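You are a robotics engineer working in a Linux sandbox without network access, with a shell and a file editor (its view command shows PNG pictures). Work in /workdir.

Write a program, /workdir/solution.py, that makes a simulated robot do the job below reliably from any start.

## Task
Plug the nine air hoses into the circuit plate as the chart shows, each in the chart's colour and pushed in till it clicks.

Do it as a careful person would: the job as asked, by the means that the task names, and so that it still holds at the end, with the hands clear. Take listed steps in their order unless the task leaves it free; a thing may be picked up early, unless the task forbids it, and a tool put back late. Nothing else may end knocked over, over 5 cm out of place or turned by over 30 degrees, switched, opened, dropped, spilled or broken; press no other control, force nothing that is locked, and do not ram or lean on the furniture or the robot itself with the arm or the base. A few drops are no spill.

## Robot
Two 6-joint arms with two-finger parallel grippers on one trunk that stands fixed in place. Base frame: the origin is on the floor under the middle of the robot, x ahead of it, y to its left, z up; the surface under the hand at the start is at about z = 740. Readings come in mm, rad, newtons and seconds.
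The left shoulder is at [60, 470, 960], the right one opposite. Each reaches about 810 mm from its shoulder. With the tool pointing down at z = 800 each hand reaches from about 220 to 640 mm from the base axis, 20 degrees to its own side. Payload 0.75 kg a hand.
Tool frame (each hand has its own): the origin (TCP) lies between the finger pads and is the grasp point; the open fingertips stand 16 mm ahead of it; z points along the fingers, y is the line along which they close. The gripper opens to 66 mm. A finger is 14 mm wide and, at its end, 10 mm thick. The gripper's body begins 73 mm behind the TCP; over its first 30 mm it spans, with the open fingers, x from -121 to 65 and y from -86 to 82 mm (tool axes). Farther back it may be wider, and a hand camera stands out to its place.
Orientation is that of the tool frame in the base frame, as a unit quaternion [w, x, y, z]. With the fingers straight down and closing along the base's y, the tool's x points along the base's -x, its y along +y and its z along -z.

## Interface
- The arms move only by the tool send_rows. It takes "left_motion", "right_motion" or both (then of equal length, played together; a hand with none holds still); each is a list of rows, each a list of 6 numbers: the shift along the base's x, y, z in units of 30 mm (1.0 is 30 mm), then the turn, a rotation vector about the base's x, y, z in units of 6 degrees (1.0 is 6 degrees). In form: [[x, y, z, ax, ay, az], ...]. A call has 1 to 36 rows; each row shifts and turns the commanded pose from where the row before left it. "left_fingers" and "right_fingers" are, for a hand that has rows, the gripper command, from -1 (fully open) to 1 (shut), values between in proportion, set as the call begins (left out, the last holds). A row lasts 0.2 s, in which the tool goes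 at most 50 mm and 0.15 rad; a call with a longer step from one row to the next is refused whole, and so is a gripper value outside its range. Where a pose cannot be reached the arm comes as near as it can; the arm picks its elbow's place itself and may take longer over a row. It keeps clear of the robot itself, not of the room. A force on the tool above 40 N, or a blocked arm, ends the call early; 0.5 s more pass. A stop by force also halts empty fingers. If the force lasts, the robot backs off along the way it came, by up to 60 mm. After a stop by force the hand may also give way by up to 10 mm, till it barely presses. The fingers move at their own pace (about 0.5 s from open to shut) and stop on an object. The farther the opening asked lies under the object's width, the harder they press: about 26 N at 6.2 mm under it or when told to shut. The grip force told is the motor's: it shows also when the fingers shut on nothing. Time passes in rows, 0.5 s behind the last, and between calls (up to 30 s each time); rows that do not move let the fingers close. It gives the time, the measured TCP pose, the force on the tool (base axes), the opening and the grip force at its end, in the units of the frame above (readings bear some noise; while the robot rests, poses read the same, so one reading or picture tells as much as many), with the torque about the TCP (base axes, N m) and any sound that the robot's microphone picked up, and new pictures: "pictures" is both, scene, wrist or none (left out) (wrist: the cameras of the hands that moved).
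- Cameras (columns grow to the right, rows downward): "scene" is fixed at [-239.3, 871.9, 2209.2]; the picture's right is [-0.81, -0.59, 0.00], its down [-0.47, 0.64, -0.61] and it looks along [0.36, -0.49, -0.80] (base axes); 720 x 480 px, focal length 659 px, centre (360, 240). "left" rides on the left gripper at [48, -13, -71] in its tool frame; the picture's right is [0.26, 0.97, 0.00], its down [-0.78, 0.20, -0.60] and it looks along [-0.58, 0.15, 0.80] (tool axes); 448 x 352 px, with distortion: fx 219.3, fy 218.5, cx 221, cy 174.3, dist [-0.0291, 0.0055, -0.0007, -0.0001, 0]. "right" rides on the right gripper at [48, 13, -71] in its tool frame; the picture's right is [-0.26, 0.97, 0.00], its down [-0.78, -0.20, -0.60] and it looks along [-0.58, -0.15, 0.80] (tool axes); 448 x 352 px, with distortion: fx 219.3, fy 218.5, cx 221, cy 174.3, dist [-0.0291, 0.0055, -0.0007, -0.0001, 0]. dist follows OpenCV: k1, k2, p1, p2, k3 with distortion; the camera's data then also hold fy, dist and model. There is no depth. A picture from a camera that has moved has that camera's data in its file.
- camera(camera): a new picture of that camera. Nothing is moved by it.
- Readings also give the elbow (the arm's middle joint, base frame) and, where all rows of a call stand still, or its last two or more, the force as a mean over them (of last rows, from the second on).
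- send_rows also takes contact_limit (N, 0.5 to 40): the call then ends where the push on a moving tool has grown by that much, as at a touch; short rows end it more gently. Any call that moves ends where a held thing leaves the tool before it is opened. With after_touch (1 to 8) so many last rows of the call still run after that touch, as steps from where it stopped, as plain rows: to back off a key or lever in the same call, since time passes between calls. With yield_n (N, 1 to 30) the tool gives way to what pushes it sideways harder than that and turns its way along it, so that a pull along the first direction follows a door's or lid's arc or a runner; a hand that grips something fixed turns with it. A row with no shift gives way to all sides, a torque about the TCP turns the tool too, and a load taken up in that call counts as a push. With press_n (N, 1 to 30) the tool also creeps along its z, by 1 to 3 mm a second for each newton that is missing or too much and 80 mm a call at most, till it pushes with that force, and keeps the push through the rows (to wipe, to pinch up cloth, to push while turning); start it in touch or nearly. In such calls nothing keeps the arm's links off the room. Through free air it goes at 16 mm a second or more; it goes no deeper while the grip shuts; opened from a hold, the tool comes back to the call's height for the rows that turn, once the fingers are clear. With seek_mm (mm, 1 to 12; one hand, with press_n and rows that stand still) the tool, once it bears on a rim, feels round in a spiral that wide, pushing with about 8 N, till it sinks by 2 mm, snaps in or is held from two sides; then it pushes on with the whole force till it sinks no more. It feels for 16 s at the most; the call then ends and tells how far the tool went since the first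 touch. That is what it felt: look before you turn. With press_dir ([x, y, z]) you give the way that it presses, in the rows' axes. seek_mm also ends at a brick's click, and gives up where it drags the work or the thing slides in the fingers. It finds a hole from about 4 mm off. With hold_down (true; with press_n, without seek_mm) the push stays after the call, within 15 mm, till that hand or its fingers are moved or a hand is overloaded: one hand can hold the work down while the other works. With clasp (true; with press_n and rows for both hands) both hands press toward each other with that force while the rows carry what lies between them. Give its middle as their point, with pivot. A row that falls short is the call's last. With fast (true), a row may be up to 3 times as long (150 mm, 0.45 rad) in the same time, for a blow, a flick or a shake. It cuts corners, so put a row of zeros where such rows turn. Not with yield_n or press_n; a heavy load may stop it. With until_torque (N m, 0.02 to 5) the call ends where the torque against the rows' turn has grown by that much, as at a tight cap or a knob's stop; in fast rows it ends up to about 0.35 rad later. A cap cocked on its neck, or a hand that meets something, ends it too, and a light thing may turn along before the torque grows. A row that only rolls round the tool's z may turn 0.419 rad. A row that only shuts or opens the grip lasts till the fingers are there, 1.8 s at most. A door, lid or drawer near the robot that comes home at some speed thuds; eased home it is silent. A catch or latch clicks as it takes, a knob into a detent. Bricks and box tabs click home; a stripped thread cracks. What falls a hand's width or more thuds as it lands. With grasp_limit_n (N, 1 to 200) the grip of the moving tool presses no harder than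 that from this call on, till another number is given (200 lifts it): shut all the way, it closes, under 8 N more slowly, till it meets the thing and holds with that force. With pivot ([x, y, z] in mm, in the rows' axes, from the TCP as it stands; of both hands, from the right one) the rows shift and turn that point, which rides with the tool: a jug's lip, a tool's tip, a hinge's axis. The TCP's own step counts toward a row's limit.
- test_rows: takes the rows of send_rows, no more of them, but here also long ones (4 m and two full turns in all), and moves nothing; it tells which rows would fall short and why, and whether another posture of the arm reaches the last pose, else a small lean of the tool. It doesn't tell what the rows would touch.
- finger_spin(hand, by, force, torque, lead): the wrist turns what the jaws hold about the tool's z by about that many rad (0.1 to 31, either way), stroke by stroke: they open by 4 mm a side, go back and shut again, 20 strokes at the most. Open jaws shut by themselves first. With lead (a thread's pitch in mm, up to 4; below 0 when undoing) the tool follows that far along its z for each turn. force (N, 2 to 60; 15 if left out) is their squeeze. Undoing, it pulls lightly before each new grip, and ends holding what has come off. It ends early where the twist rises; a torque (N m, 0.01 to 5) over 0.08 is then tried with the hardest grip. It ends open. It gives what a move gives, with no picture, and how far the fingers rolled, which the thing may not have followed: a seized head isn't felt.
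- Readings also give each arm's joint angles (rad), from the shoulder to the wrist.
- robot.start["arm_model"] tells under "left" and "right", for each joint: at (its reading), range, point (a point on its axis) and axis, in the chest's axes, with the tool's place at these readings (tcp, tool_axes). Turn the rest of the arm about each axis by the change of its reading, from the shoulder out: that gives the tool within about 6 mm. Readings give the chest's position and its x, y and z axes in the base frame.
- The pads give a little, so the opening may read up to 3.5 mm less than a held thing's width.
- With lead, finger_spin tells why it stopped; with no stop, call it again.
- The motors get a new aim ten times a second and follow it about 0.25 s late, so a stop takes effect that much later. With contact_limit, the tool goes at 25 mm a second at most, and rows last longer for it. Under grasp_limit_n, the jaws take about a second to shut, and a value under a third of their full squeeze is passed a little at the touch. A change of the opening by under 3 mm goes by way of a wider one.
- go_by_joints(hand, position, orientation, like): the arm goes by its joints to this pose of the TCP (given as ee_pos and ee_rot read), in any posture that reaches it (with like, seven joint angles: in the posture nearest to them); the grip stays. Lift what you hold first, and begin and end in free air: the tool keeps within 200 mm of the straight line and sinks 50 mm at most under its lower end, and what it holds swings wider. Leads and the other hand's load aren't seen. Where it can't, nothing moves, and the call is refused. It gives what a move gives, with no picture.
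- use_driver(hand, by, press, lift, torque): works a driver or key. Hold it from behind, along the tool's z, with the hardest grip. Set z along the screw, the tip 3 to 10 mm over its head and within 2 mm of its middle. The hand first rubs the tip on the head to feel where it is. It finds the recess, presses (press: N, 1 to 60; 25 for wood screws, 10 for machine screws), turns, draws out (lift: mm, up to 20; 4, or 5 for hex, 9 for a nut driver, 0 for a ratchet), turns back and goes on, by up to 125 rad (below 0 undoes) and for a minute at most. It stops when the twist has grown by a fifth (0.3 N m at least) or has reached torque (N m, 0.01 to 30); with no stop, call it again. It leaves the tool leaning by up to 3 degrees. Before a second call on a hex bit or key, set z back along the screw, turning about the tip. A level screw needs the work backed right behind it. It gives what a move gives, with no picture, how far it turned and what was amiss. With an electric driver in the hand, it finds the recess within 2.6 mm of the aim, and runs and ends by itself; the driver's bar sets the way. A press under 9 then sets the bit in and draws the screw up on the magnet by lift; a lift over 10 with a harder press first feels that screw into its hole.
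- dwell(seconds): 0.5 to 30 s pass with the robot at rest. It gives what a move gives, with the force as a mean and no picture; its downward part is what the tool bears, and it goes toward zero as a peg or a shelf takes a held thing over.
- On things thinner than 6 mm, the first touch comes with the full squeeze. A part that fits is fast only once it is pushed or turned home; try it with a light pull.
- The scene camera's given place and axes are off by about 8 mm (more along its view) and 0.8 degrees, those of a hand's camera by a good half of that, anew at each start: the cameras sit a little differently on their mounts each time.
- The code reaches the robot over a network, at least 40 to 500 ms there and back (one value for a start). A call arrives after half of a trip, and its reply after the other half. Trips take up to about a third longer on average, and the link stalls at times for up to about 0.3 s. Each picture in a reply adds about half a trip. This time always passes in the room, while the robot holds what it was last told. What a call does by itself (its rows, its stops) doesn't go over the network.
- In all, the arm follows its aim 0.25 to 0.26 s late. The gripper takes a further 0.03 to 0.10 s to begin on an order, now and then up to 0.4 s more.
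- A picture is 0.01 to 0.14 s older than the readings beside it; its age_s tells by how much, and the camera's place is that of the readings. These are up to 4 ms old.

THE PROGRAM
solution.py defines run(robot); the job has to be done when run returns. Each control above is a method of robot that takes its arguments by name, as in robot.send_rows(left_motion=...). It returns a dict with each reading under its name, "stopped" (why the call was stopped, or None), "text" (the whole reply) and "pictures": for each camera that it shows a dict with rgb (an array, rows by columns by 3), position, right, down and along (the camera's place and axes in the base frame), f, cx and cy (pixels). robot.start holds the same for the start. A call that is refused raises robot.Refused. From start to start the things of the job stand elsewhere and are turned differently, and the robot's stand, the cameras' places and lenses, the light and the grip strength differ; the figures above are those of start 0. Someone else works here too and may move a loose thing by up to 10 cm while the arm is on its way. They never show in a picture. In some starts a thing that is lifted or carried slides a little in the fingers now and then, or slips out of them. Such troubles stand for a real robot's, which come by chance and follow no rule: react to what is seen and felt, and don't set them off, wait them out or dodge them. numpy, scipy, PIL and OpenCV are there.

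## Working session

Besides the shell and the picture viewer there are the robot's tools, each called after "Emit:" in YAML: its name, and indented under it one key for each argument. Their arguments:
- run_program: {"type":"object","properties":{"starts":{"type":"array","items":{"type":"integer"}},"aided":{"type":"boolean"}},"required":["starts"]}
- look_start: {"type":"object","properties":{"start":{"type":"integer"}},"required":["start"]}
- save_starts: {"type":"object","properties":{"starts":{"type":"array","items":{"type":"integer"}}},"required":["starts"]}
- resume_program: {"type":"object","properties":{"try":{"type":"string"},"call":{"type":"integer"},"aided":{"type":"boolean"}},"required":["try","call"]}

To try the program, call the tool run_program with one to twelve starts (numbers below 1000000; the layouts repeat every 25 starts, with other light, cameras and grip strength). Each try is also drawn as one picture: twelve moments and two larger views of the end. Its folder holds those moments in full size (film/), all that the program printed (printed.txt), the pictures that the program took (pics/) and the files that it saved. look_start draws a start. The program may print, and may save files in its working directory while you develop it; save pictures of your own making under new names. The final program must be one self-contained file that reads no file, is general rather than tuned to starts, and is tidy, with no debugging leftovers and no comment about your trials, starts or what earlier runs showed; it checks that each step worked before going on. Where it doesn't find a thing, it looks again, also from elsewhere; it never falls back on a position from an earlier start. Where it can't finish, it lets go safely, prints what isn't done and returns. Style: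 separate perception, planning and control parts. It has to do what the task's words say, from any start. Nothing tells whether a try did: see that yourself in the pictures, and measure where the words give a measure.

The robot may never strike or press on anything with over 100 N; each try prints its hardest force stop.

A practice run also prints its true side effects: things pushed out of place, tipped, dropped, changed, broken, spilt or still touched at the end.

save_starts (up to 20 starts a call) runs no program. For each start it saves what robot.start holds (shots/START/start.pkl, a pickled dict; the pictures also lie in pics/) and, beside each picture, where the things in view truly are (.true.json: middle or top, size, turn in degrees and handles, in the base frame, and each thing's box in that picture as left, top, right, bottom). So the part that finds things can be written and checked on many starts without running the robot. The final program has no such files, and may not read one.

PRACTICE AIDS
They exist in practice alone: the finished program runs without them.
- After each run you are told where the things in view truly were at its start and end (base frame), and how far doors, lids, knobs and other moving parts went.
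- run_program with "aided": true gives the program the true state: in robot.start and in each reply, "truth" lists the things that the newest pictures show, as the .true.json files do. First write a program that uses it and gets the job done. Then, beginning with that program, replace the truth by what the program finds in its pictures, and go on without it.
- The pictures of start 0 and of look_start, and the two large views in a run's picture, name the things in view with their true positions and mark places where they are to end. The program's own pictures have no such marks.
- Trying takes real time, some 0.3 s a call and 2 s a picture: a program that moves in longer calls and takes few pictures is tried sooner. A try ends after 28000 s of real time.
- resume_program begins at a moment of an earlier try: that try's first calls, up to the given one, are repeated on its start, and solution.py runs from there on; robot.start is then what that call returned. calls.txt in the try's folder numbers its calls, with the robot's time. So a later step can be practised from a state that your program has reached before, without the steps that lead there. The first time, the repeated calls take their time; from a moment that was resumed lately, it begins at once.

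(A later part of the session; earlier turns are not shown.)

```bash
cd /workdir; sed -n 1,330p src/d_plan.py
```

```text
# =============================================================================
# Planning: postures, obstacles and routes
# =============================================================================

FULL_OPENING = 66.0
PICK_OPENING = 28.0
RELEASE_OPENING = 26.0
HOLDING = 2 * BARREL_RADIUS


class Trouble(Exception):
    """A step did not work out."""


def shortfall(value, wanted):
    return np.maximum(wanted - value, 0.0) ** 2


def cheapest(options, further=lambda option: 0.0):
    """The best of (cost, option) pairs; further(option) is a cost on top, worked out only where it matters."""
    best = (np.inf, None)
    for cost, option in sorted(options, key=lambda pair: pair[0]):
        if cost > best[0] - 0.7:
            break
        best = min(best, (cost + further(option), option), key=lambda pair: pair[0])
    return best


def chosen(pair, purpose):
    if pair[1] is None:
        raise Trouble(f'no way found to {purpose}')
    return pair[1]


def strain(q, precise=False):
    """The cost of a posture near the arm's limits; precise work also needs a bent wrist."""
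    return (150 * shortfall(q[2], 0.7) + 2000 * shortfall(JOINT_HIGH[1] - q[1], 0.17) + 0.3 * abs(q[3])
            + 40 * np.sum(shortfall(-np.abs(q[[3, 5]]), -2.4)) + precise * 300 * shortfall(abs(q[4]), 0.3))


def postures_near(hand, pose):
    """The postures for a pose, drawn towards the shoulder as far as is needed to reach it easily."""
    homeward = unit(np.r_[(SHOULDER[hand] - pose.p)[:2], 0])
    for distance in range(0, 400, 10):
        options = [q for q in postures(hand, pose.shifted(homeward * distance)) if q[2] > 0.62]
        if options:
            return options
    raise Trouble(f'the {hand} arm cannot reach {pose.p.round()}')


def posture_near(hand, pose, like=None):
    return min(postures_near(hand, pose), key=lambda q: strain(q) if like is None else norm(q - like))


def shifted_posture(hand, q, shift):
    """The posture like q that has the hand shifted, as far as the arm reaches."""
    return posture_near(hand, forward(hand, q).shifted(shift), q)


def straight_path(hand, start, goal, count=12):
    """Postures along the straight way from the posture `start` to the pose `goal`."""
    origin = forward(hand, start)
    step, path = origin.step_to(goal), [start]
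    for share in np.arange(1, count + 1) / count:
        q = nearest_posture(hand, origin.moved(step * share), path[-1], 0.0)
        if q is None or np.abs(q - path[-1]).max() > 1.5:
            return [start, posture_near(hand, goal, start)]
        path.append(q)
    return path


def along(path, share):
    """The posture a share of the way along a list of postures."""
    place = share * (len(path) - 1)
    index = min(int(place), len(path) - 2)
    return path[index] + (place - index) * (path[index + 1] - path[index])


def stretches(paths, first, last):
    """The parts of some hands' paths between two shares of the way."""
    return {hand: [along(path, share) for share in np.linspace(first, last, 17)] for hand, path in paths.items()}


@lru_cache(None)
def hand_shape(hand, opening, padding=0.0):
    """Boxes (middles and half sizes) that cover a hand, and points on their edges, in its tool frame."""
    camera = -13 * SIDE[hand]
    boxes = [[(-27, -86, -112), (22, 86, -76)], [(30, camera - 16, -98), (62, camera + 16, -72)],
             [(-121, -28, -140), (-60, 28, -105)], [(-60, -38, -235), (38, 38, -105)]]
    for sign in (1, -1):
        for half, thickness, back, front in ((7, 10, -6, FINGERTIP), (17, 16, -28, -6), (28, 27, -76, -28)):
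            inner, outer = sorted((sign * opening / 2, sign * (opening / 2 + thickness)))
            boxes.append([(-half, inner, back), (half, outer, front)])
    middles, halves = np.mean(boxes, axis=1), np.diff(boxes, axis=1)[:, 0] / 2
    halves[:4] += padding
    edges = np.array([s for s in itertools.product((-1, 0, 1), repeat=3) if s.count(0) < 2])
    return middles, halves, (middles[:, None] + halves[:, None] * edges).reshape(-1, 3)


def gaps_to_hand(hand, pose, opening, points, padding=0.0):
    """Signed distances from points to a hand."""
    middles, halves, _ = hand_shape(hand, opening, padding)
    beyond = np.abs(pose.to_local(points)[:, None] - middles) - halves
    return (np.linalg.norm(np.maximum(beyond, 0), axis=2) + np.minimum(beyond.max(2), 0)).min(1)


def hand_points(hand, pose, opening, padding=0.0):
    return pose.to_world(hand_shape(hand, opening, padding)[2])


def clash(poses, openings):
    """The cost of the hands coming near each other; their bodies need more room than their fingers."""
    if norm(poses['left'].p - poses['right'].p) > 450:
        return 0.0
    gap = min(gaps_to_hand(hand, poses[hand], openings[hand],
                           hand_points(other, poses[other], openings[other], 8), 8).min() for hand, other in OTHER.items())
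    return 0.5 * shortfall(gap, 8)


def platform_gap(hand, pose, opening):
    """The distance between a hand and the robot's own platform."""
    if pose.p[0] > PLATFORM_EDGE[0] + 250 or pose.p[2] > PLATFORM_EDGE[2] + 180:
        return np.inf
    edge = PLATFORM_EDGE + np.outer(pose.p[1] + np.arange(-200, 201, 10), [0, 1, 0])
    beyond = (hand_points(hand, pose, opening) - PLATFORM_EDGE)[:, [0, 2]]
    return min(gaps_to_hand(hand, pose, opening, edge).min(), beyond.max(1).min())


def slack(length, plugs):
    """How much longer a hose is than the way between two plugs."""
    first, second = (plug.point(-BARREL_HALF - FERRULE_LENGTH - 15) for plug in plugs)
    return length - norm(first - second)


def tautness(length, plugs):
    """The cost of stretching a hose between two plugs."""
    return 0.3 * shortfall(slack(length, plugs), 50)


def hose_arch(first, second, length):
    """Points along a hose that rises from two upright plugs' tails."""
    t = np.linspace(0, 1, 17)[:, None]
    arches = [first + (second - first) * t * t * (3 - 2 * t) + UP * height * (4 * t * (1 - t)) ** 0.7
              for height in range(20, 130, 5)]
    return min(arches, key=lambda arch: abs(np.linalg.norm(np.diff(arch, axis=0), axis=1).sum() - length))


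def plug_over(port, height):
    """An upright plug whose tip is `height` over a port's mouth."""
    return Plug(port + (height + PIN_LENGTH + BARREL_HALF) * UP, -UP)


def seated_plug(port):
    return plug_over(port, -PIN_LENGTH)


class Scene:
    """What the hands have to keep clear of: table, wall, chart, plate and the hoses plugged so far."""

    def __init__(self, plate, seated=(), setbacks=(), boxes=PLATE_OUTLINE):
        self.plate = plate
        self.boxes = boxes
        self.seated = set(seated)
        self.setbacks = setbacks        # (hand, pose) at which a step has failed; the next plan differs
        self.plugs = np.array([self.port(name) + height * UP for name in seated for height in (8, 19, 29)])
        self.hoses = np.array([point for colour, *ports in CHART if self.seated.issuperset(ports)
                               for point in hose_arch(*(seated_plug(self.port(name)).tail for name in ports),
                                                      HOSE_LENGTH[colour])])

    def port(self, name):
        return self.plate.to_world(PORT_LAYOUT[PORT_NAMES.index(name)])

    def with_ports(self, *names):
        return Scene(self.plate, self.seated.union(names), self.setbacks)

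    def seated_plugs(self):
        return [seated_plug(self.port(name)) for name in self.seated]

    def in_detail(self):
        return Scene(self.plate, self.seated, self.setbacks, PLATE_PARTS)

    def clearances(self, points):
        """How far points are over the table and the plate's fittings, and from the chart and the wall."""
        x, y, z = self.plate.to_local(points).T
        height = z + PORT_HEIGHT
        beyond = (np.array([x, x, y, y, z]).T[:, None] - self.boxes) * [-1, 1, -1, 1, 1]
        return np.array([height, beyond.max(2).min(1),
                         np.maximum((225 - x) * 0.87 + height * 0.5, np.abs(y) - 250), y + 555]).min(1)

    def crowding(self, hand, pose, opening):
        """The cost of a hand's nearness to all that."""
        cost = shortfall(self.clearances(hand_points(hand, pose, opening)), [-1, 4, 15, 5]) @ [2, 1, 0.5, 0.1]
        cost += 0.5 * shortfall(platform_gap(hand, pose, opening), 12)
        if len(self.plugs):
            cost += 0.5 * shortfall(gaps_to_hand(hand, pose, opening, self.plugs).reshape(-1, 3).min(1) - 7, 10).sum()
        if len(self.hoses):
            cost += 0.01 * shortfall(gaps_to_hand(hand, pose, opening, self.hoses), 15).sum()
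        cost += sum(12 * np.exp(-norm(pose.step_to(failed) / ([35] * 3 + [0.3] * 3)) ** 2)
                    for failing, failed in self.setbacks if failing == hand)
        return float(cost)

    def obstruction(self, plug):
        """The cost of a carried plug's nearness to all that."""
        points = np.array([plug.tip, plug.centre])
        cost = shortfall(self.clearances(points)[1], 12)
        for others, weight in ((self.plugs, 0.3), (self.hoses, 0.03)):
            if len(others):
                cost += weight * shortfall(np.linalg.norm(others[:, None] - points, axis=2).min(), 22)
        return float(cost)


def route(scene, starts, goals, openings, load):
    """Lists of postures that take the hands to `goals`, which gives each moving hand postures to choose from.

    load(poses, openings) is the cost of the hose in hand.
    """
    def effort(paths):
        return sum(np.abs(np.diff(path, axis=0)).sum() + strain(path[-1]) for path in paths.values())

    def risk(paths):
        total = 0.0
        for share in np.linspace(0, 1, 20)[1:-1]:
            poses = {hand: forward(hand, along(paths[hand], share) if hand in paths else starts[hand]) for hand in HANDS}
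            total += clash(poses, openings) + load(poses, openings) + sum(
                scene.crowding(hand, poses[hand], openings[hand]) + 0.1 * shortfall(poses[hand].p[2], floors[hand])
                for hand in paths)
        return total / 4

    def detour(hand, path, rise, retreat, shares):
        start, goal = (forward(hand, q) for q in path)
        vias = []
        for share in shares:
            q = along(path, share)
            pose = forward(hand, q)
            place = start.p + share * (goal.p - start.p) + rise * UP + retreat * unit(SHOULDER[hand] - pose.p)
            try:
                vias.append(posture_near(hand, Pose(place, pose.R), q))
            except Trouble:
                vias.append(q)
        return [path[0], *vias, path[1]]

    floors = {hand: min(forward(hand, starts[hand]).p[2], forward(hand, goals[hand][0]).p[2]) - 5 for hand in goals}
    direct = [{hand: [starts[hand], q] for hand, q in zip(goals, choice)} for choice in itertools.product(*goals.values())]
    detours = [{hand: detour(hand, path, rise, retreat, shares) for hand, path in paths.items()}
               for paths in sorted(direct, key=effort)[:2] for shares in ((0.25, 0.75), (0.05, 0.95))
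               for rise, retreat in ((0, 0), (50, 0), (110, 0), (0, 30), (50, 50))]
    return cheapest([(effort(paths), paths) for paths in direct + detours], risk)[1]


# =============================================================================
# Planning: picking, handing over and plugging in
# =============================================================================

GRIP_ANGLE = np.radians(54)     # between the fingers and a held plug's pin
NECK = 40.0                     # how far behind a barrel's middle a helping hand holds the hose
HANDOVER_Z = 985.0              # of a hanging plug: over all plugged hoses
HANG_AHEAD = 72.0               # how far ahead of the holding hand the free plug hangs
# The stages in which a hand comes up to a hanging plug: how far back it is along its fingers, and on the level.
STAND_OFFS = ((90, 10), (18, 18), (0, 0))


def grip_at(centre, angle, ahead=0.0):
    """A plug as it sits between the fingers, in the tool's frame."""
    axis = np.array([np.sin(angle), 0, np.cos(angle)])
    return Plug(centre + ahead * axis, axis)


def grip_angle(grip):
    return float(np.arctan2(grip.axis[0], grip.axis[2]))


def table_grip(angle):
    """The grip on a lying plug that has the fingertips' lower corners on the table."""
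    depth = FINGER_HALF * abs(np.cos(angle)) + FINGERTIP * np.sin(angle) - BARREL_RADIUS - 0.5
    return grip_at([0, 0, depth / np.sin(angle)], angle)


def neck_grip(angle):
    return grip_at([0, 0, 5.0], angle, NECK)


AIR_GRIP = grip_at([1.5, 0, 9.5], GRIP_ANGLE)
NECK_GRIP = neck_grip(GRIP_ANGLE)


def by_the_neck(grip):
    return grip.centre @ grip.axis > 0.8 * NECK


def free_length(colour, *grips):
    """A hose's length; held by the neck, it is like a shorter one held by the plug."""
    return HOSE_LENGTH[colour] - (NECK - 6) * sum(by_the_neck(grip) for grip in grips)


def fit_for_plugging(grip):
    """Whether the fingers hold the barrel well, and they and the camera stay clear of the port."""
    foremost, deepest = np.array([[FINGER_HALF, 0, FINGERTIP], [-FINGER_HALF, 0, FINGERTIP]]) - grip.centre
    return (abs(grip_angle(grip) - GRIP_ANGLE + 0.02) < 0.2 and -2 < foremost @ grip.axis < BARREL_HALF - 1
            and np.cross(deepest, grip.axis)[1] > 2.5)


def pose_around(plug, grip, azimuth):
    """The tool's pose that has `plug` at `grip` in its frame, with the fingers closing across `azimuth`."""
    def frame(axis, across):
        across = unit(across - (across @ axis) * axis)
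        return np.column_stack([across[[1, 2, 0]] * axis[[2, 0, 1]] - across[[2, 0, 1]] * axis[[1, 2, 0]], across, axis])

    R = frame(plug.axis, about_z(azimuth)[:, 1]) @ frame(grip.axis, np.array([0, 1.0, 0])).T
    return Pose(plug.centre - R @ grip.centre, R)


def azimuths(hand, first, last, step):
    """Directions for a hand's fingers, given in degrees from straight ahead towards the other arm."""
    return -SIDE[hand] * np.radians(np.arange(first, last + 1, step))


def places_round(place, radii, heights):
    return [place + radius * about_z(turn)[:, 0] + height * UP
            for radius in radii for turn in np.radians(np.arange(0, 360, 30)) for height in heights]


def rest_postures(scene, hand):
    return postures_near(hand, Pose([scene.plate.p[0] - 30, 330 * SIDE[hand], 1030], leaning(-0.3 * SIDE[hand], 0.2)))


def on_bench(scene, place):
    """Whether a plug can lie at a place; the chart and the next bench have things of the same colours."""
    x, y, _ = scene.plate.to_local(place)
```

```bash
cd /workdir; sed -n 330,601p src/d_plan.py
```

```text
    x, y, _ = scene.plate.to_local(place)
    return -180 < x < 420 and abs(y) < 620 and (place[2] < TABLE_Z + 15 or scene.clearances(place[None])[2] > 25)


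def viewing_postures(hand, place, distance):
    """Postures in which the camera has a free view of a place, as much from above as the arm allows."""
    for tilt in np.radians([-20, 0, 15, 30, 45]):
        R = leaning(heading(place - SHOULDER[hand]) * max(tilt, 0) / 0.8, tilt)
        pose = Pose(place - R @ (np.array([48.0, 0, -71]) + distance * np.array([-0.34, 0, 0.94])), R)
        if any(q[2] > 0.6 for q in postures(hand, pose)):
            break
    return postures_near(hand, pose)


def plan_pick(scene, plugs, neighbours):
    """The easiest of some lying plugs to pick: cost and (plug, hand, grip, posture)."""
    options = []
    for plug, hand, angle in itertools.product(plugs, HANDS, (GRIP_ANGLE, GRIP_ANGLE + 0.09, np.pi / 2)):
        grip = table_grip(angle)
        pose = pose_around(plug, grip, heading(-plug.axis))
        points = np.array([other.point(s) for other in neighbours if other is not plug for s in (-15, 0, 15)])
        hemmed = shortfall(gaps_to_hand(hand, pose, PICK_OPENING, points), 11).sum() if len(points) else 0
        cost = (scene.crowding(hand, pose, PICK_OPENING) + hemmed + 80 * (angle - GRIP_ANGLE)
                + 30 * (1 - plug.quality) + 150 * plug.doubtful + 2 * abs(heading(-plug.axis)))
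        options += [(cost + strain(q, True), (plug, hand, grip, q)) for q in postures(hand, pose)]
    return cheapest(options)


def plan_retrieval(scene, plug, reaching):
    """The easiest way to take a plug, however it lies, by its barrel or its neck: cost and (plug, hand, grip, posture).

    `reaching` is each hand's cost of getting the plug to its port; a hand that takes the neck leaves that to the other.
    """
    def further(option):
        _, hand, _, q = option
        return sum(scene.crowding(hand, stand_off(forward(hand, q), (back, 0)), PICK_OPENING) for back in (0, 30))

    options = []
    for hand, angle, azimuth in itertools.product(HANDS, GRIP_ANGLE + np.arange(4) * 0.3, np.radians(range(0, 360, 15))):
        for grip, cost in ((table_grip(angle), reaching[hand]), (neck_grip(angle), reaching[OTHER[hand]] + 10)):
            pose = pose_around(plug, grip, azimuth)
            if pose.R[2, 2] < -0.4:
                options += [(cost + 25 * (angle - GRIP_ANGLE) + 30 * (1 - plug.quality) + 60 * plug.doubtful
                             + strain(q, True), (plug, hand, grip, q)) for q in postures(hand, pose)]
    return cheapest(options, further)


def hanging_pose(length, grip, place, azimuth):
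    """The pose of a hand that holds one end of a hose so that the other end's plug hangs near `place`."""
    R = leaning(azimuth, grip_angle(grip) - np.radians(38))
    return Pose(place - HANG_AHEAD * about_z(azimuth)[:, 0] + (length - 28) * UP, R)


def lifted_posture(hand, q, length):
    """The posture, turned from q as little as will do, in which a hand has lifted a picked hose clear of everything."""
    pose, options = forward(hand, q), []
    place = np.r_[pose.p[:2], HANDOVER_Z + length - 28]
    for tilt, inward in itertools.product((0.3, 0.6, 0.9), range(0, 200, 20)):
        fingers = leaning(heading(place - SHOULDER[hand]), tilt)[:, 2]
        turn = rotation(unit(np.cross(pose.R[:, 2], fingers)) * angle_between(pose.R[:, 2], fingers))
        lifted = Pose(place - inward * unit(fingers * [1, 1, 0]), turn @ pose.R)
        options += [(norm(other - q) + 0.01 * inward + 3 * tilt + 100 * shortfall(other[2], 0.85), other)
                    for other in postures(hand, lifted, 0.1)]
    return chosen(cheapest(options), 'lift the hose')


def hose_load(scene, colour, grips, anchors):
    """The cost of the hose in hand as a function of the hands' poses and openings."""
    def load(poses, openings):
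        ends = [seated_plug(scene.port(name)) for name in anchors] + [AIR_GRIP.carried(poses[hand]) for hand in grips]
        cost = sum(scene.obstruction(grip.carried(poses[hand])) for hand, grip in grips.items())
        if len(ends) == 1:
            hanging = Plug(np.r_[ends[0].point(-HANG_AHEAD)[:2], ends[0].centre[2] - length + 28], -UP)
            cost += scene.obstruction(hanging)
            hose = np.linspace(ends[0].point(-HANG_AHEAD), hanging.centre, 12)
        else:
            cost += tautness(length, ends)
            hose = hose_arch(ends[0].tail, ends[1].tail, length)
        return cost + sum(0.03 * shortfall(gaps_to_hand(hand, poses[hand], openings[hand], hose), 30).sum()
                          for hand in HANDS if hand not in grips)

    length = free_length(colour, *grips.values()) if grips else 0
    return load if grips else lambda poses, openings: 0.0


def way_back(scene, hand, pose, opening):
    """Where an empty hand draws back to: along its fingers if there is room, else more steeply."""
    shifts = [rise * UP - back * pose.R[:, 2] for back, rise in ((60, 0), (50, 20), (30, 40), (0, 50))]
    return min((pose.shifted(shift) for shift in shifts), key=lambda goal: 0.2 * (goal.p - pose.p)[2] + sum(
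        scene.crowding(hand, pose.shifted(share * (goal.p - pose.p)), opening) for share in (0.5, 1)))


def grasp_target(plug, grip):
    """What to aim the grip at: a hanging hose curves from the plug's tail towards the upright."""
    if not by_the_neck(grip):
        return plug
    axis = unit(plug.axis - UP)
    return Plug(plug.tail + (BARREL_HALF + FERRULE_LENGTH) * axis, axis)


def stand_off(pose, stage):
    fingers = pose.R[:, 2]
    return pose.shifted(-stage[0] * fingers - stage[1] * unit(fingers * [1, 1, 0]))


class Handover:
    """The holder's posture that lets a plug hang at `place`, and the way the other hand comes for it."""

    def __init__(self, holder, holding, place, grip, azimuth, taking):
        self.holder, self.taker = holder, OTHER[holder]
        self.holding, self.place, self.grip, self.azimuth, self.taking = holding, place, grip, azimuth, taking

    def crowding(self, scene, hose=None):
        """The cost of the hands' nearness to each other, to the scene and to the points of their own hose."""
        held, taking = forward(self.holder, self.holding), forward(self.taker, self.taking)
        cost = scene.crowding(self.holder, held, HOLDING) + scene.obstruction(Plug(self.place, -UP))
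        for stage in STAND_OFFS:
            pose = stand_off(taking, stage)
            cost += 0.5 * (scene.crowding(self.taker, pose, FULL_OPENING)
                           + clash({self.holder: held, self.taker: pose}, {self.holder: HOLDING, self.taker: FULL_OPENING}))
            if hose is not None:
                cost += 0.02 * shortfall(gaps_to_hand(self.taker, pose, FULL_OPENING, hose), 20).sum()
        return cost


def handovers(holder, hold, place, grip):
    """The handovers at one place with their cost in strain; hold(place, azimuth) is the holder's pose."""
    taker = OTHER[holder]
    holds = [(strain(q), azimuth, q) for azimuth in azimuths(holder, 25, 100, 15)
             for q in postures(holder, hold(place, azimuth))]
    takes = [(2 * strain(q, True) + 40 * shortfall(abs(q[4]), 0.5) + 20 * shortfall(q[2], 1.0), azimuth, q)
             for azimuth in azimuths(taker, 25, 115, 15) for q in postures(taker, pose_around(Plug(place, -UP), grip, azimuth))]
    return [(a + b + 10 * shortfall(abs(azimuth - holding_azimuth), 2.4), Handover(holder, holding, place, grip, azimuth, taking))
            for a, holding_azimuth, holding in holds for b, azimuth, taking in takes]


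def plan_handover(scene, colour, holder, held, grip, site):
    """Where, near `site`, to let a hose hang so that the other hand can take its free end with `grip`."""
    def hold(place, azimuth):
        return hanging_pose(free_length(colour, held), held, place, azimuth)

    places = [np.array([scene.plate.p[0] + x, y, HANDOVER_Z]) for x in (-20, 20, 60) for y in range(-200, 201, 40)]
    return cheapest([(cost + 0.02 * norm((place - site)[:2]), option) for place in places
                     for cost, option in handovers(holder, hold, place, grip)], lambda option: option.crowding(scene))


def plan_anchored_handover(scene, colour, holder, held, name):
    """Where to hold a hose whose other end is in the port `name`, to pass from its neck to its plug or back."""
    def hold(place, azimuth):
        return pose_around(Plug(place, -UP), held, azimuth)

    def further(option):
        return option.crowding(scene, hose_arch(seated.tail, option.place + (NECK + 12) * UP, length)[:-2])

    seated, length = seated_plug(scene.port(name)), free_length(colour, NECK_GRIP)
    grip = AIR_GRIP if by_the_neck(held) else NECK_GRIP
    places = [(tautness(length, [seated, Plug(place + (NECK - 6) * UP, -UP)]) + scene.obstruction(Plug(place, -UP)), place)
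              for place in places_round(seated.centre, (60, 80, 100), (28, 48, 68, 88))]
    return cheapest([(base + cost, option) for base, place in places if base < 30
                     for cost, option in handovers(holder, hold, place, grip)], further)


class Way:
    """One hand's way down to a port with its plug, and back without it."""

    def __init__(self, scene, hand, name, grip, azimuth, seated):
        self.hand, self.name, self.grip, self.azimuth, self.seated = hand, name, grip, azimuth, seated
        self.port = scene.port(name)
        pose = forward(hand, seated)
        self.inward = [pose.shifted(rise * UP) for rise in (0, 45, 90)]
        self.outward = [pose.shifted(-back * pose.R[:, 2] + rise * UP)
                        for back, rise in ((0, 0), (30, 0), (60, 0), (60, 45), (60, 90))]

    def over(self, height):
        """The posture that has the hand a height over where the plug is seated."""
        return shifted_posture(self.hand, self.seated, height * UP)

    def crowding(self, scene, after):
        """The cost of this way; `after` is the scene once the plug is in."""
        pushing = forward(self.hand, self.seated + deflection(self.hand, self.seated, -15 * UP))
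        return (np.dot([scene.crowding(self.hand, pose, HOLDING) for pose in self.inward], [1, 0.5, 0.3])
                + 0.5 * shortfall(platform_gap(self.hand, pushing, HOLDING), 10)
                + 0.6 * sum((scene if index < 2 else after).crowding(self.hand, pose, RELEASE_OPENING)
                            for index, pose in enumerate(self.outward)))

    def clash(self, other):
        """The cost of the other hand being at a pose meanwhile."""
        openings = {self.hand: RELEASE_OPENING, OTHER[self.hand]: HOLDING}
        return sum(clash({self.hand: pose, OTHER[self.hand]: other}, openings)
                   for pose in (self.inward[1], self.outward[0], self.outward[3]))


def ways_to(scene, hand, name, grip):
    """A hand's ways to a port as (cost, way), the cheapest first."""
    ways, after = [], scene.with_ports(name)
    for azimuth in azimuths(hand, -20, 130, 7.5):
        pose = pose_around(seated_plug(scene.port(name)), grip, azimuth)
        q = min(postures(hand, pose), key=strain, default=None)
        if q is not None:
            way = Way(scene, hand, name, grip, azimuth, q)
            ways.append((strain(q, True) + strain(way.over(25), True) + way.crowding(scene, after), way))
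    return sorted(ways, key=lambda pair: pair[0])


def plan_first_plug(scene, colour, hand, ports, grips):
    """A hand's way to the first of two ports: cost and (way, the posture in which the other hand holds the hose)."""
    other, seated = OTHER[hand], seated_plug(scene.port(ports[0]))
    length, ways = free_length(colour, grips[other]), ways_to(scene, hand, ports[0], grips[hand])[:6]
    stand_in = AIR_GRIP if by_the_neck(grips[other]) else grips[other]
    waits = []
    for place in places_round(seated.centre, (70, 100, 130), (55, 85, 115)) if ways else []:
        ends = [seated, Plug(place, -UP)]
        cost = (tautness(length, ends) + 0.002 * shortfall(100, slack(length, ends))
                + 0.02 * norm((place - scene.port(ports[1]))[:2]))
        if cost < 30:
            for azimuth in azimuths(other, 10, 110, 20):
                pose = pose_around(Plug(place, -UP), stand_in, azimuth)
                waits += [(cost + strain(q), q, pose) for q in postures(other, pose)]

    @lru_cache(None)
    def crowding(index):
        pose = waits[index][2]
        return sum(scene.crowding(other, pose.shifted(rise * UP), HOLDING)
                   + scene.obstruction(grips[other].carried(pose.shifted(rise * UP))) for rise in (0, 50))

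    def further(option):
        way, index = option
        return crowding(index) if crowding(index) > 60 else crowding(index) + way.clash(waits[index][2])

    cost, best = cheapest([(a + wait[0], (way, index)) for a, way in ways for index, wait in enumerate(waits)], further)
    return cost, best and (best[0], waits[best[1]][1])


def plan_roles(scene, colour, ports):
    """Which hand plugs in where: cost and the two (hand, port) in order. One hand may have to do both."""
    options = []
    for names, hands in itertools.product(itertools.permutations(ports), itertools.product(HANDS, repeat=2)):
        costs = [cheapest(ways_to(before, hand, name, AIR_GRIP))[0]
                 for before, hand, name in zip((scene, scene.with_ports(names[0])), hands, names)]
        options.append((sum(costs) + 12 * (hands[0] == hands[1]), (names, hands, costs[0])))

    def further(option):
        names, (hand, last), counted = option
        grips = {hand: AIR_GRIP, OTHER[hand]: NECK_GRIP if hand == last else AIR_GRIP}
        cost = plan_first_plug(scene, colour, hand, names, grips)[0] - counted
        if hand == last:
            cost += plan_anchored_handover(scene.with_ports(names[0]), colour, OTHER[hand], NECK_GRIP, names[0])[0]
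        return cost

    cost, best = cheapest(options, further)
    return cost, best and list(zip(best[1], best[0]))


class HoleSearch:
    """Where a port's hole probably is, from where the camera puts it, given where the pin has met the rim."""

    STEP = 0.5

    def __init__(self, azimuth):
        marks = np.arange(-6, 6.1, self.STEP)
        ahead, aside = np.meshgrid(marks, marks)
        self.offsets = np.stack([ahead, aside, 0 * ahead], -1) @ about_z(azimuth).T
        spread = (ahead / 1.3) ** 2 + (aside / 0.8) ** 2
        self.belief = np.exp(-spread / 2) + 0.03 * np.exp(-spread / 12)

    def best(self):
        chance = ndimage.gaussian_filter(self.belief, 1.0 / self.STEP)
        return self.offsets[np.unravel_index(chance.argmax(), chance.shape)]

    def missed(self, landing):
        distance = np.linalg.norm((self.offsets - landing)[..., :2], axis=-1)
        self.belief *= 1 - 0.95 / (1 + np.exp((distance - 1.8) / 0.3))
```

```bash
cd /workdir; sed -n 1,280p src/f_job.py
```

```text
# =============================================================================
# Control: the skills
# =============================================================================

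# Views of the plate for the left hand (mirrored for the right): place from the plate's origin, azimuth and tilt.
PLATE_VIEWS = [((-30, 90, 108), -20, 0), ((-10, 60, 98), -55, 10), ((0, 60, 68), -80, 45),
               ((-30, 30, 68), -15, 45), ((20, 150, 108), -95, 10)]
# Where to look for hoses on the table, from the plate's origin, for the left hand (mirrored for the right).
TABLE_VIEWS = [(-30, 345), (150, 345), (-60, 460), (130, 460), (-80, 250), (260, 330),
               (60, 260), (40, 420), (250, 480), (-110, 370)]
# Where each hand looks when it checks the plugs, from the plate's origin.
REVIEW_VIEWS = {'left': [(-30, 90), (100, 120)], 'right': [(-20, -20), (50, -130), (110, 10)]}


class Skills:
    """What the two hands can do with a hose. Every skill checks its result and raises Trouble if it fails."""

    def __init__(self, rig):
        self.rig = rig
        self.seated = set()                             # ports that have their plug
        self.grips = {hand: None for hand in HANDS}     # the plug that a hand holds, in its tool frame
        self.colour, self.ports = None, ()              # of the hose in hand
        self.setbacks = []
        self.dropped_at = None                          # where the hose in hand has left the fingers
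        self.sighted = {}                               # for each colour, where plugs of it were last seen
        self.random = np.random.default_rng(0)

    @property
    def scene(self):
        return Scene(self.rig.calibration.plate(), self.seated, self.setbacks)

    def begin(self, colour, ports):
        self.colour, self.ports, self.setbacks, self.dropped_at = colour, ports, [], None

    def setback(self, hand, message):
        """Remember the pose at which a step has failed, and return the Trouble to raise."""
        self.setbacks.append((hand, self.rig.pose(hand)))
        return Trouble(message)

    def holders(self):
        """The hands that hold the hose, going by their openings."""
        for hand, grip in self.grips.items():
            if grip and self.rig.width(hand) < 1.2:
                self.grips[hand], self.dropped_at = None, self.rig.pose(hand).p
            elif grip and self.rig.width(hand) < 5 and not by_the_neck(grip):
                self.grips[hand] = NECK_GRIP
        return [hand for hand in HANDS if self.grips[hand]]

    def require_hold(self, *hands):
        if not set(hands) <= set(self.holders()):
            raise Trouble('the hose has slipped out of the fingers')

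    def anchors(self):
        """The ports in which the hose in hand is seated."""
        return [name for name in self.ports if name in self.seated]

    # ---- moving about ----

    def move(self, paths, speed, openings=None):
        """Follow paths; hands that meet something go back the way they came."""
        mishap = self.rig.follow(paths, speed, openings)
        if mishap:
            troubles = [self.setback(hand, f'a move has failed: {mishap}') for hand in paths]
            if 'left the tool' not in mishap:
                self.rig.follow(stretches(paths, self.rig.progress(paths), 0), 60.0)
            raise troubles[0]

    def travel(self, goals, speed=160.0, openings=None):
        """Take hands to one of their goal postures, clear of the scene and without stretching the hose."""
        rig, scene, grips = self.rig, self.scene, {hand: self.grips[hand] for hand in self.holders()}
        widths = {hand: HOLDING if hand in grips else max(rig.openings[hand], (openings or {}).get(hand, 0))
                  for hand in HANDS}
        paths = route(scene, {hand: rig.posture(hand) for hand in HANDS}, goals, widths,
                      hose_load(scene, self.colour, grips, self.anchors()))
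        self.move(paths, min(speed, 120.0) if set(grips) & set(goals) else speed, openings)
        for hand in rig.adrift & set(goals):
            rig.go_by_joints(hand, paths[hand][-1])

    def glide(self, goals, speed=80.0):
        """Take hands to poses along straight lines."""
        self.move({hand: straight_path(hand, self.rig.posture(hand), goal) for hand, goal in goals.items()}, speed)

    def rest(self, *hands):
        self.travel({hand: rest_postures(self.scene, hand) for hand in hands}, 200.0)

    def withdraw(self, hand):
        """Draw the empty fingers back and go out of the way."""
        self.glide({hand: way_back(self.scene, hand, self.rig.pose(hand), self.rig.openings[hand])})
        self.rest(hand)

    def regroup(self):
        """After a failed step, take empty hands out of the way and raise the others off the plate."""
        rig = self.rig
        rig.wait(1.0)
        holders = self.holders()
        for hand in HANDS:
            if hand not in holders and norm(rig.pose(hand).p - forward(hand, rest_postures(self.scene, hand)[0]).p) > 30:
                rig.fingers(hand, max(rig.openings[hand], RELEASE_OPENING))
                self.withdraw(hand)
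        rise = TABLE_Z + PORT_HEIGHT + 70 - min((rig.pose(hand).p[2] for hand in holders), default=np.inf)
        if rise > 5:
            self.glide({hand: rig.pose(hand).shifted(rise * UP) for hand in holders}, 60.0)
        for hand in holders:
            self.inspect_grip(hand)

    # ---- looking ----

    def survey(self, hand):
        """Find the plate and calibrate an arm on its ports."""
        calibration, good = self.rig.calibration, 0
        for count, (place, azimuth, tilt) in enumerate(PLATE_VIEWS * 4):
            offset = np.multiply(place, [1, SIDE[hand], 1]) + (count >= 5) * self.random.uniform([-60, -60, 0], 60)
            pose = Pose(calibration.plate().p + offset, leaning(np.radians(azimuth) * SIDE[hand], np.radians(tilt)))
            self.travel({hand: postures_near(hand, pose)}, 200.0)
            picture = self.rig.look(hand)
            good += calibration.search(picture) if good < 2 else len(calibration.learn(picture, 8)) >= 3
            if good == len(PLATE_VIEWS):
                calibration.refit()
                return self.rest(hand)
        raise Trouble(f'the {hand} camera does not find the plate')

    def find_hose(self):
        """Look over the table, first where the colour was last seen, till a plug that can be picked is in view."""
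        scene, lead = self.scene, self.sighted.get(self.colour)
        views = [np.r_[scene.plate.p[:2] + [x, y * side], TABLE_Z] for x, y in TABLE_VIEWS for side in (-1, 1)]
        if lead is not None:
            views = [lead] + sorted(views, key=lambda view: norm(view - lead))
        options, visited = [], []
        while views and len(visited) < 30 and cheapest(options)[0] >= 15 * min(len(options), 8):
            visited.append(views.pop(0))
            hand = 'left' if visited[-1][1] > scene.plate.p[1] else 'right'
            self.travel({hand: viewing_postures(hand, visited[-1], 235)}, 200.0, {hand: FULL_OPENING})
            picture = self.rig.look(hand)
            plugs = {colour: [plug for plug in lying_plugs(picture, colour) if on_bench(scene, plug.centre)]
                     for colour in TINTS}
            for colour in plugs:
                places = [plug.centre for plug in plugs[colour] if not plug.doubtful]
                if places:
                    self.sighted[colour] = np.mean(places, axis=0)
            options.append(plan_pick(scene, plugs[self.colour], sum(plugs.values(), [])))
            views = [plug.centre for plug in plugs[self.colour]
                     if min(norm(plug.centre - place) for place in visited) > 50][:1] + views
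        return cheapest(options)[1]

    def find_loose(self, centre, reaching):
        """Look round a place for a plug of the hose in hand, however it lies, that is in no port."""
        rig, scene, options = self.rig, self.scene.in_detail(), []
        for count, place in enumerate([centre] + places_round(centre, [110], [0])[::2], 1):
            hand = 'left' if place[1] > 0 else 'right'
            self.travel({hand: viewing_postures(hand, place, 260)}, 200.0, {hand: FULL_OPENING})
            pictures = [rig.look(hand)]
            self.travel({hand: [shifted_posture(hand, rig.posture(hand), 70 * SIDE[hand] * rig.pose(hand).R[:, 1])]})
            pictures.append(rig.look(hand))
            self.rest(hand)
            for plug in loose_plugs(pictures, self.colour, scene.seated_plugs()):
                distance, height = norm(plug.centre - centre), plug.centre[2] - TABLE_Z
                foreign = self.anchors() and (height < 13 or distance > HOSE_LENGTH[self.colour] + 20)
                note('loose', P(plug), plug.doubtful, foreign)
                if on_bench(scene, plug.centre) and not foreign:
                    cost, option = plan_retrieval(scene, plug, reaching)
                    note('cost', cost)
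                    options.append((cost + 0.1 * distance + 40 * (height < 22), option))
            if cheapest(options)[0] < 25 + 15 * count:
                break
        return chosen(cheapest([option for option in options if option[0] < 250]), f'take the loose {self.colour} hose')

    def review(self):
        """Look over the plate; a port that is seen to be empty counts as not done."""
        colours = {name: colour for colour, *ports in CHART for name in ports}
        for hand, views in REVIEW_VIEWS.items():
            for view in views:
                scene = self.scene
                self.travel({hand: viewing_postures(hand, scene.plate.to_world([*view, 0]), 260)}, 200.0, {hand: FULL_OPENING})
                picture = self.rig.look(hand)
                self.seated -= {name for name in self.seated if find_port(picture, scene.port(name), 3) is not None
                                and not shows_barrel(picture, colours[name], seated_plug(scene.port(name)))}
            self.rest(hand)

    def sight_hanging(self, hand, expected):
        """The free plug of the hose that the other hand holds; it may still be swinging."""
        for _ in range(3):
            self.require_hold(OTHER[hand])
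            plug = hanging_plug(self.rig.look(hand), self.colour, expected, 70, self.scene.seated_plugs())
            note('hanging', plug and P(plug))
            if plug:
                return plug
            self.rig.wait(1.5)
        raise self.setback(hand, 'the hanging plug is not in view')

    def inspect_grip(self, hand, picture=None):
        """Measure anew how the plug sits in the fingers."""
        if not by_the_neck(self.grips[hand]):
            picture = picture or self.rig.look(hand)
            self.grips[hand] = held_plug(picture, self.colour, self.rig.pose(hand), self.grips[hand])
        return self.grips[hand]

    # ---- taking hold and letting go ----

    def close(self, hand, plug):
        """Shut the fingers on a plug or on its hose's neck."""
        grip = plug.carried(self.rig.pose(hand).inverse())
        self.rig.fingers(hand, 0)
        narrowest, widest = (1.2, 10) if by_the_neck(grip) else (9.5, 16)
        if not narrowest < self.rig.width(hand) < widest:
            raise self.setback(hand, 'the fingers have missed the plug')
        self.grips[hand] = grip
        self.inspect_grip(hand)

    def pick(self, plug, hand, grip, q):
        """Pick a hose off the table by one plug and lift it till it hangs."""
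        rig = self.rig
        if rig.pose(OTHER[hand]).p[2] < 1000:
            self.rest(OTHER[hand])
        self.travel({hand: [shifted_posture(hand, q, 50 * UP)]}, openings={hand: PICK_OPENING})
        for height in (14, 5):
            seen = [(norm(other.centre - plug.centre), other) for other in lying_plugs(rig.look(hand), self.colour)]
            distance, other = cheapest(seen)
            if distance < 20 and other.doubtful and other.axis @ plug.axis < 0:
                other = other.reversed()
            if distance > 20 or other.axis @ plug.axis < 0.8:
                self.setbacks.append((hand, forward(hand, q)))
                raise Trouble('the plug is not where it was')
            plug = other
            goal = pose_around(plug, grip, heading(-plug.axis))
            if height > 10:
                self.glide({hand: goal.shifted(height * UP)}, 60.0)
            else:
                rig.settle(hand, goal.shifted(height * UP), 1.5, 2)
        rig.settle(hand, goal, 1.2, 2)
        self.close(hand, plug)
        self.glide({hand: goal.shifted(70 * UP - 25 * plug.axis)})
        self.lift(hand)

    def lift(self, hand):
        q = self.rig.posture(hand)
        self.move({hand: [q, lifted_posture(hand, q, HOSE_LENGTH[self.colour])]}, 120.0)
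        self.require_hold(hand)

    def retrieve(self, centre, reaching):
        """Take hold again of a hose that has come to rest near a place on the plate."""
        rig = self.rig
        plug, hand, grip, q = self.find_loose(centre, reaching)
        note('retrieve', P(plug), hand, P(grip), q)
        planned = forward(hand, q)
        azimuth = heading(planned.R[:, 1]) - np.pi / 2
        self.travel({hand: [posture_near(hand, stand_off(planned, (70, 0)), q)]}, openings={hand: PICK_OPENING})
        for back in (30, 8):
            self.glide({hand: stand_off(pose_around(plug, grip, azimuth), (back, 0))}, 50.0)
            plug = fit_plug([rig.look(hand)], self.colour, plug, near_prior(plug, 2.5, 0.06), 10)
            note('refit', P(plug))
            if plug.quality < 0.3:
                self.setbacks.append((hand, planned))
                raise Trouble('the plug is not where it was')
        rig.settle(hand, pose_around(plug, grip, azimuth), 1.5, 3)
        self.close(hand, plug)
        self.glide({hand: rig.pose(hand).shifted(60 * UP + 0.15 * (centre - plug.centre))}, 50.0)
        if not self.anchors():
            self.lift(hand)

    def hand_over(self, handover):
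        """Let the free plug hang where planned and take hold of it with the other hand."""
        rig, taker, grip, azimuth = self.rig, handover.taker, handover.grip, handover.azimuth
        self.travel({handover.holder: [handover.holding]})

        def goal():
            return pose_around(grasp_target(plug, grip), grip, azimuth)

        def sight():
            if self.anchors() and by_the_neck(grip):
                return self.grips[handover.holder].carried(rig.pose(handover.holder))
            return self.sight_hanging(taker, plug)

        plug = Plug(handover.place, -UP)
        self.travel({taker: [posture_near(taker, stand_off(goal(), STAND_OFFS[0]), handover.taking)]},
                    openings={taker: FULL_OPENING})
        plug = sight()
        for stage, calm in zip(STAND_OFFS[1:], (12, 6)):
            for _ in range(4):
```

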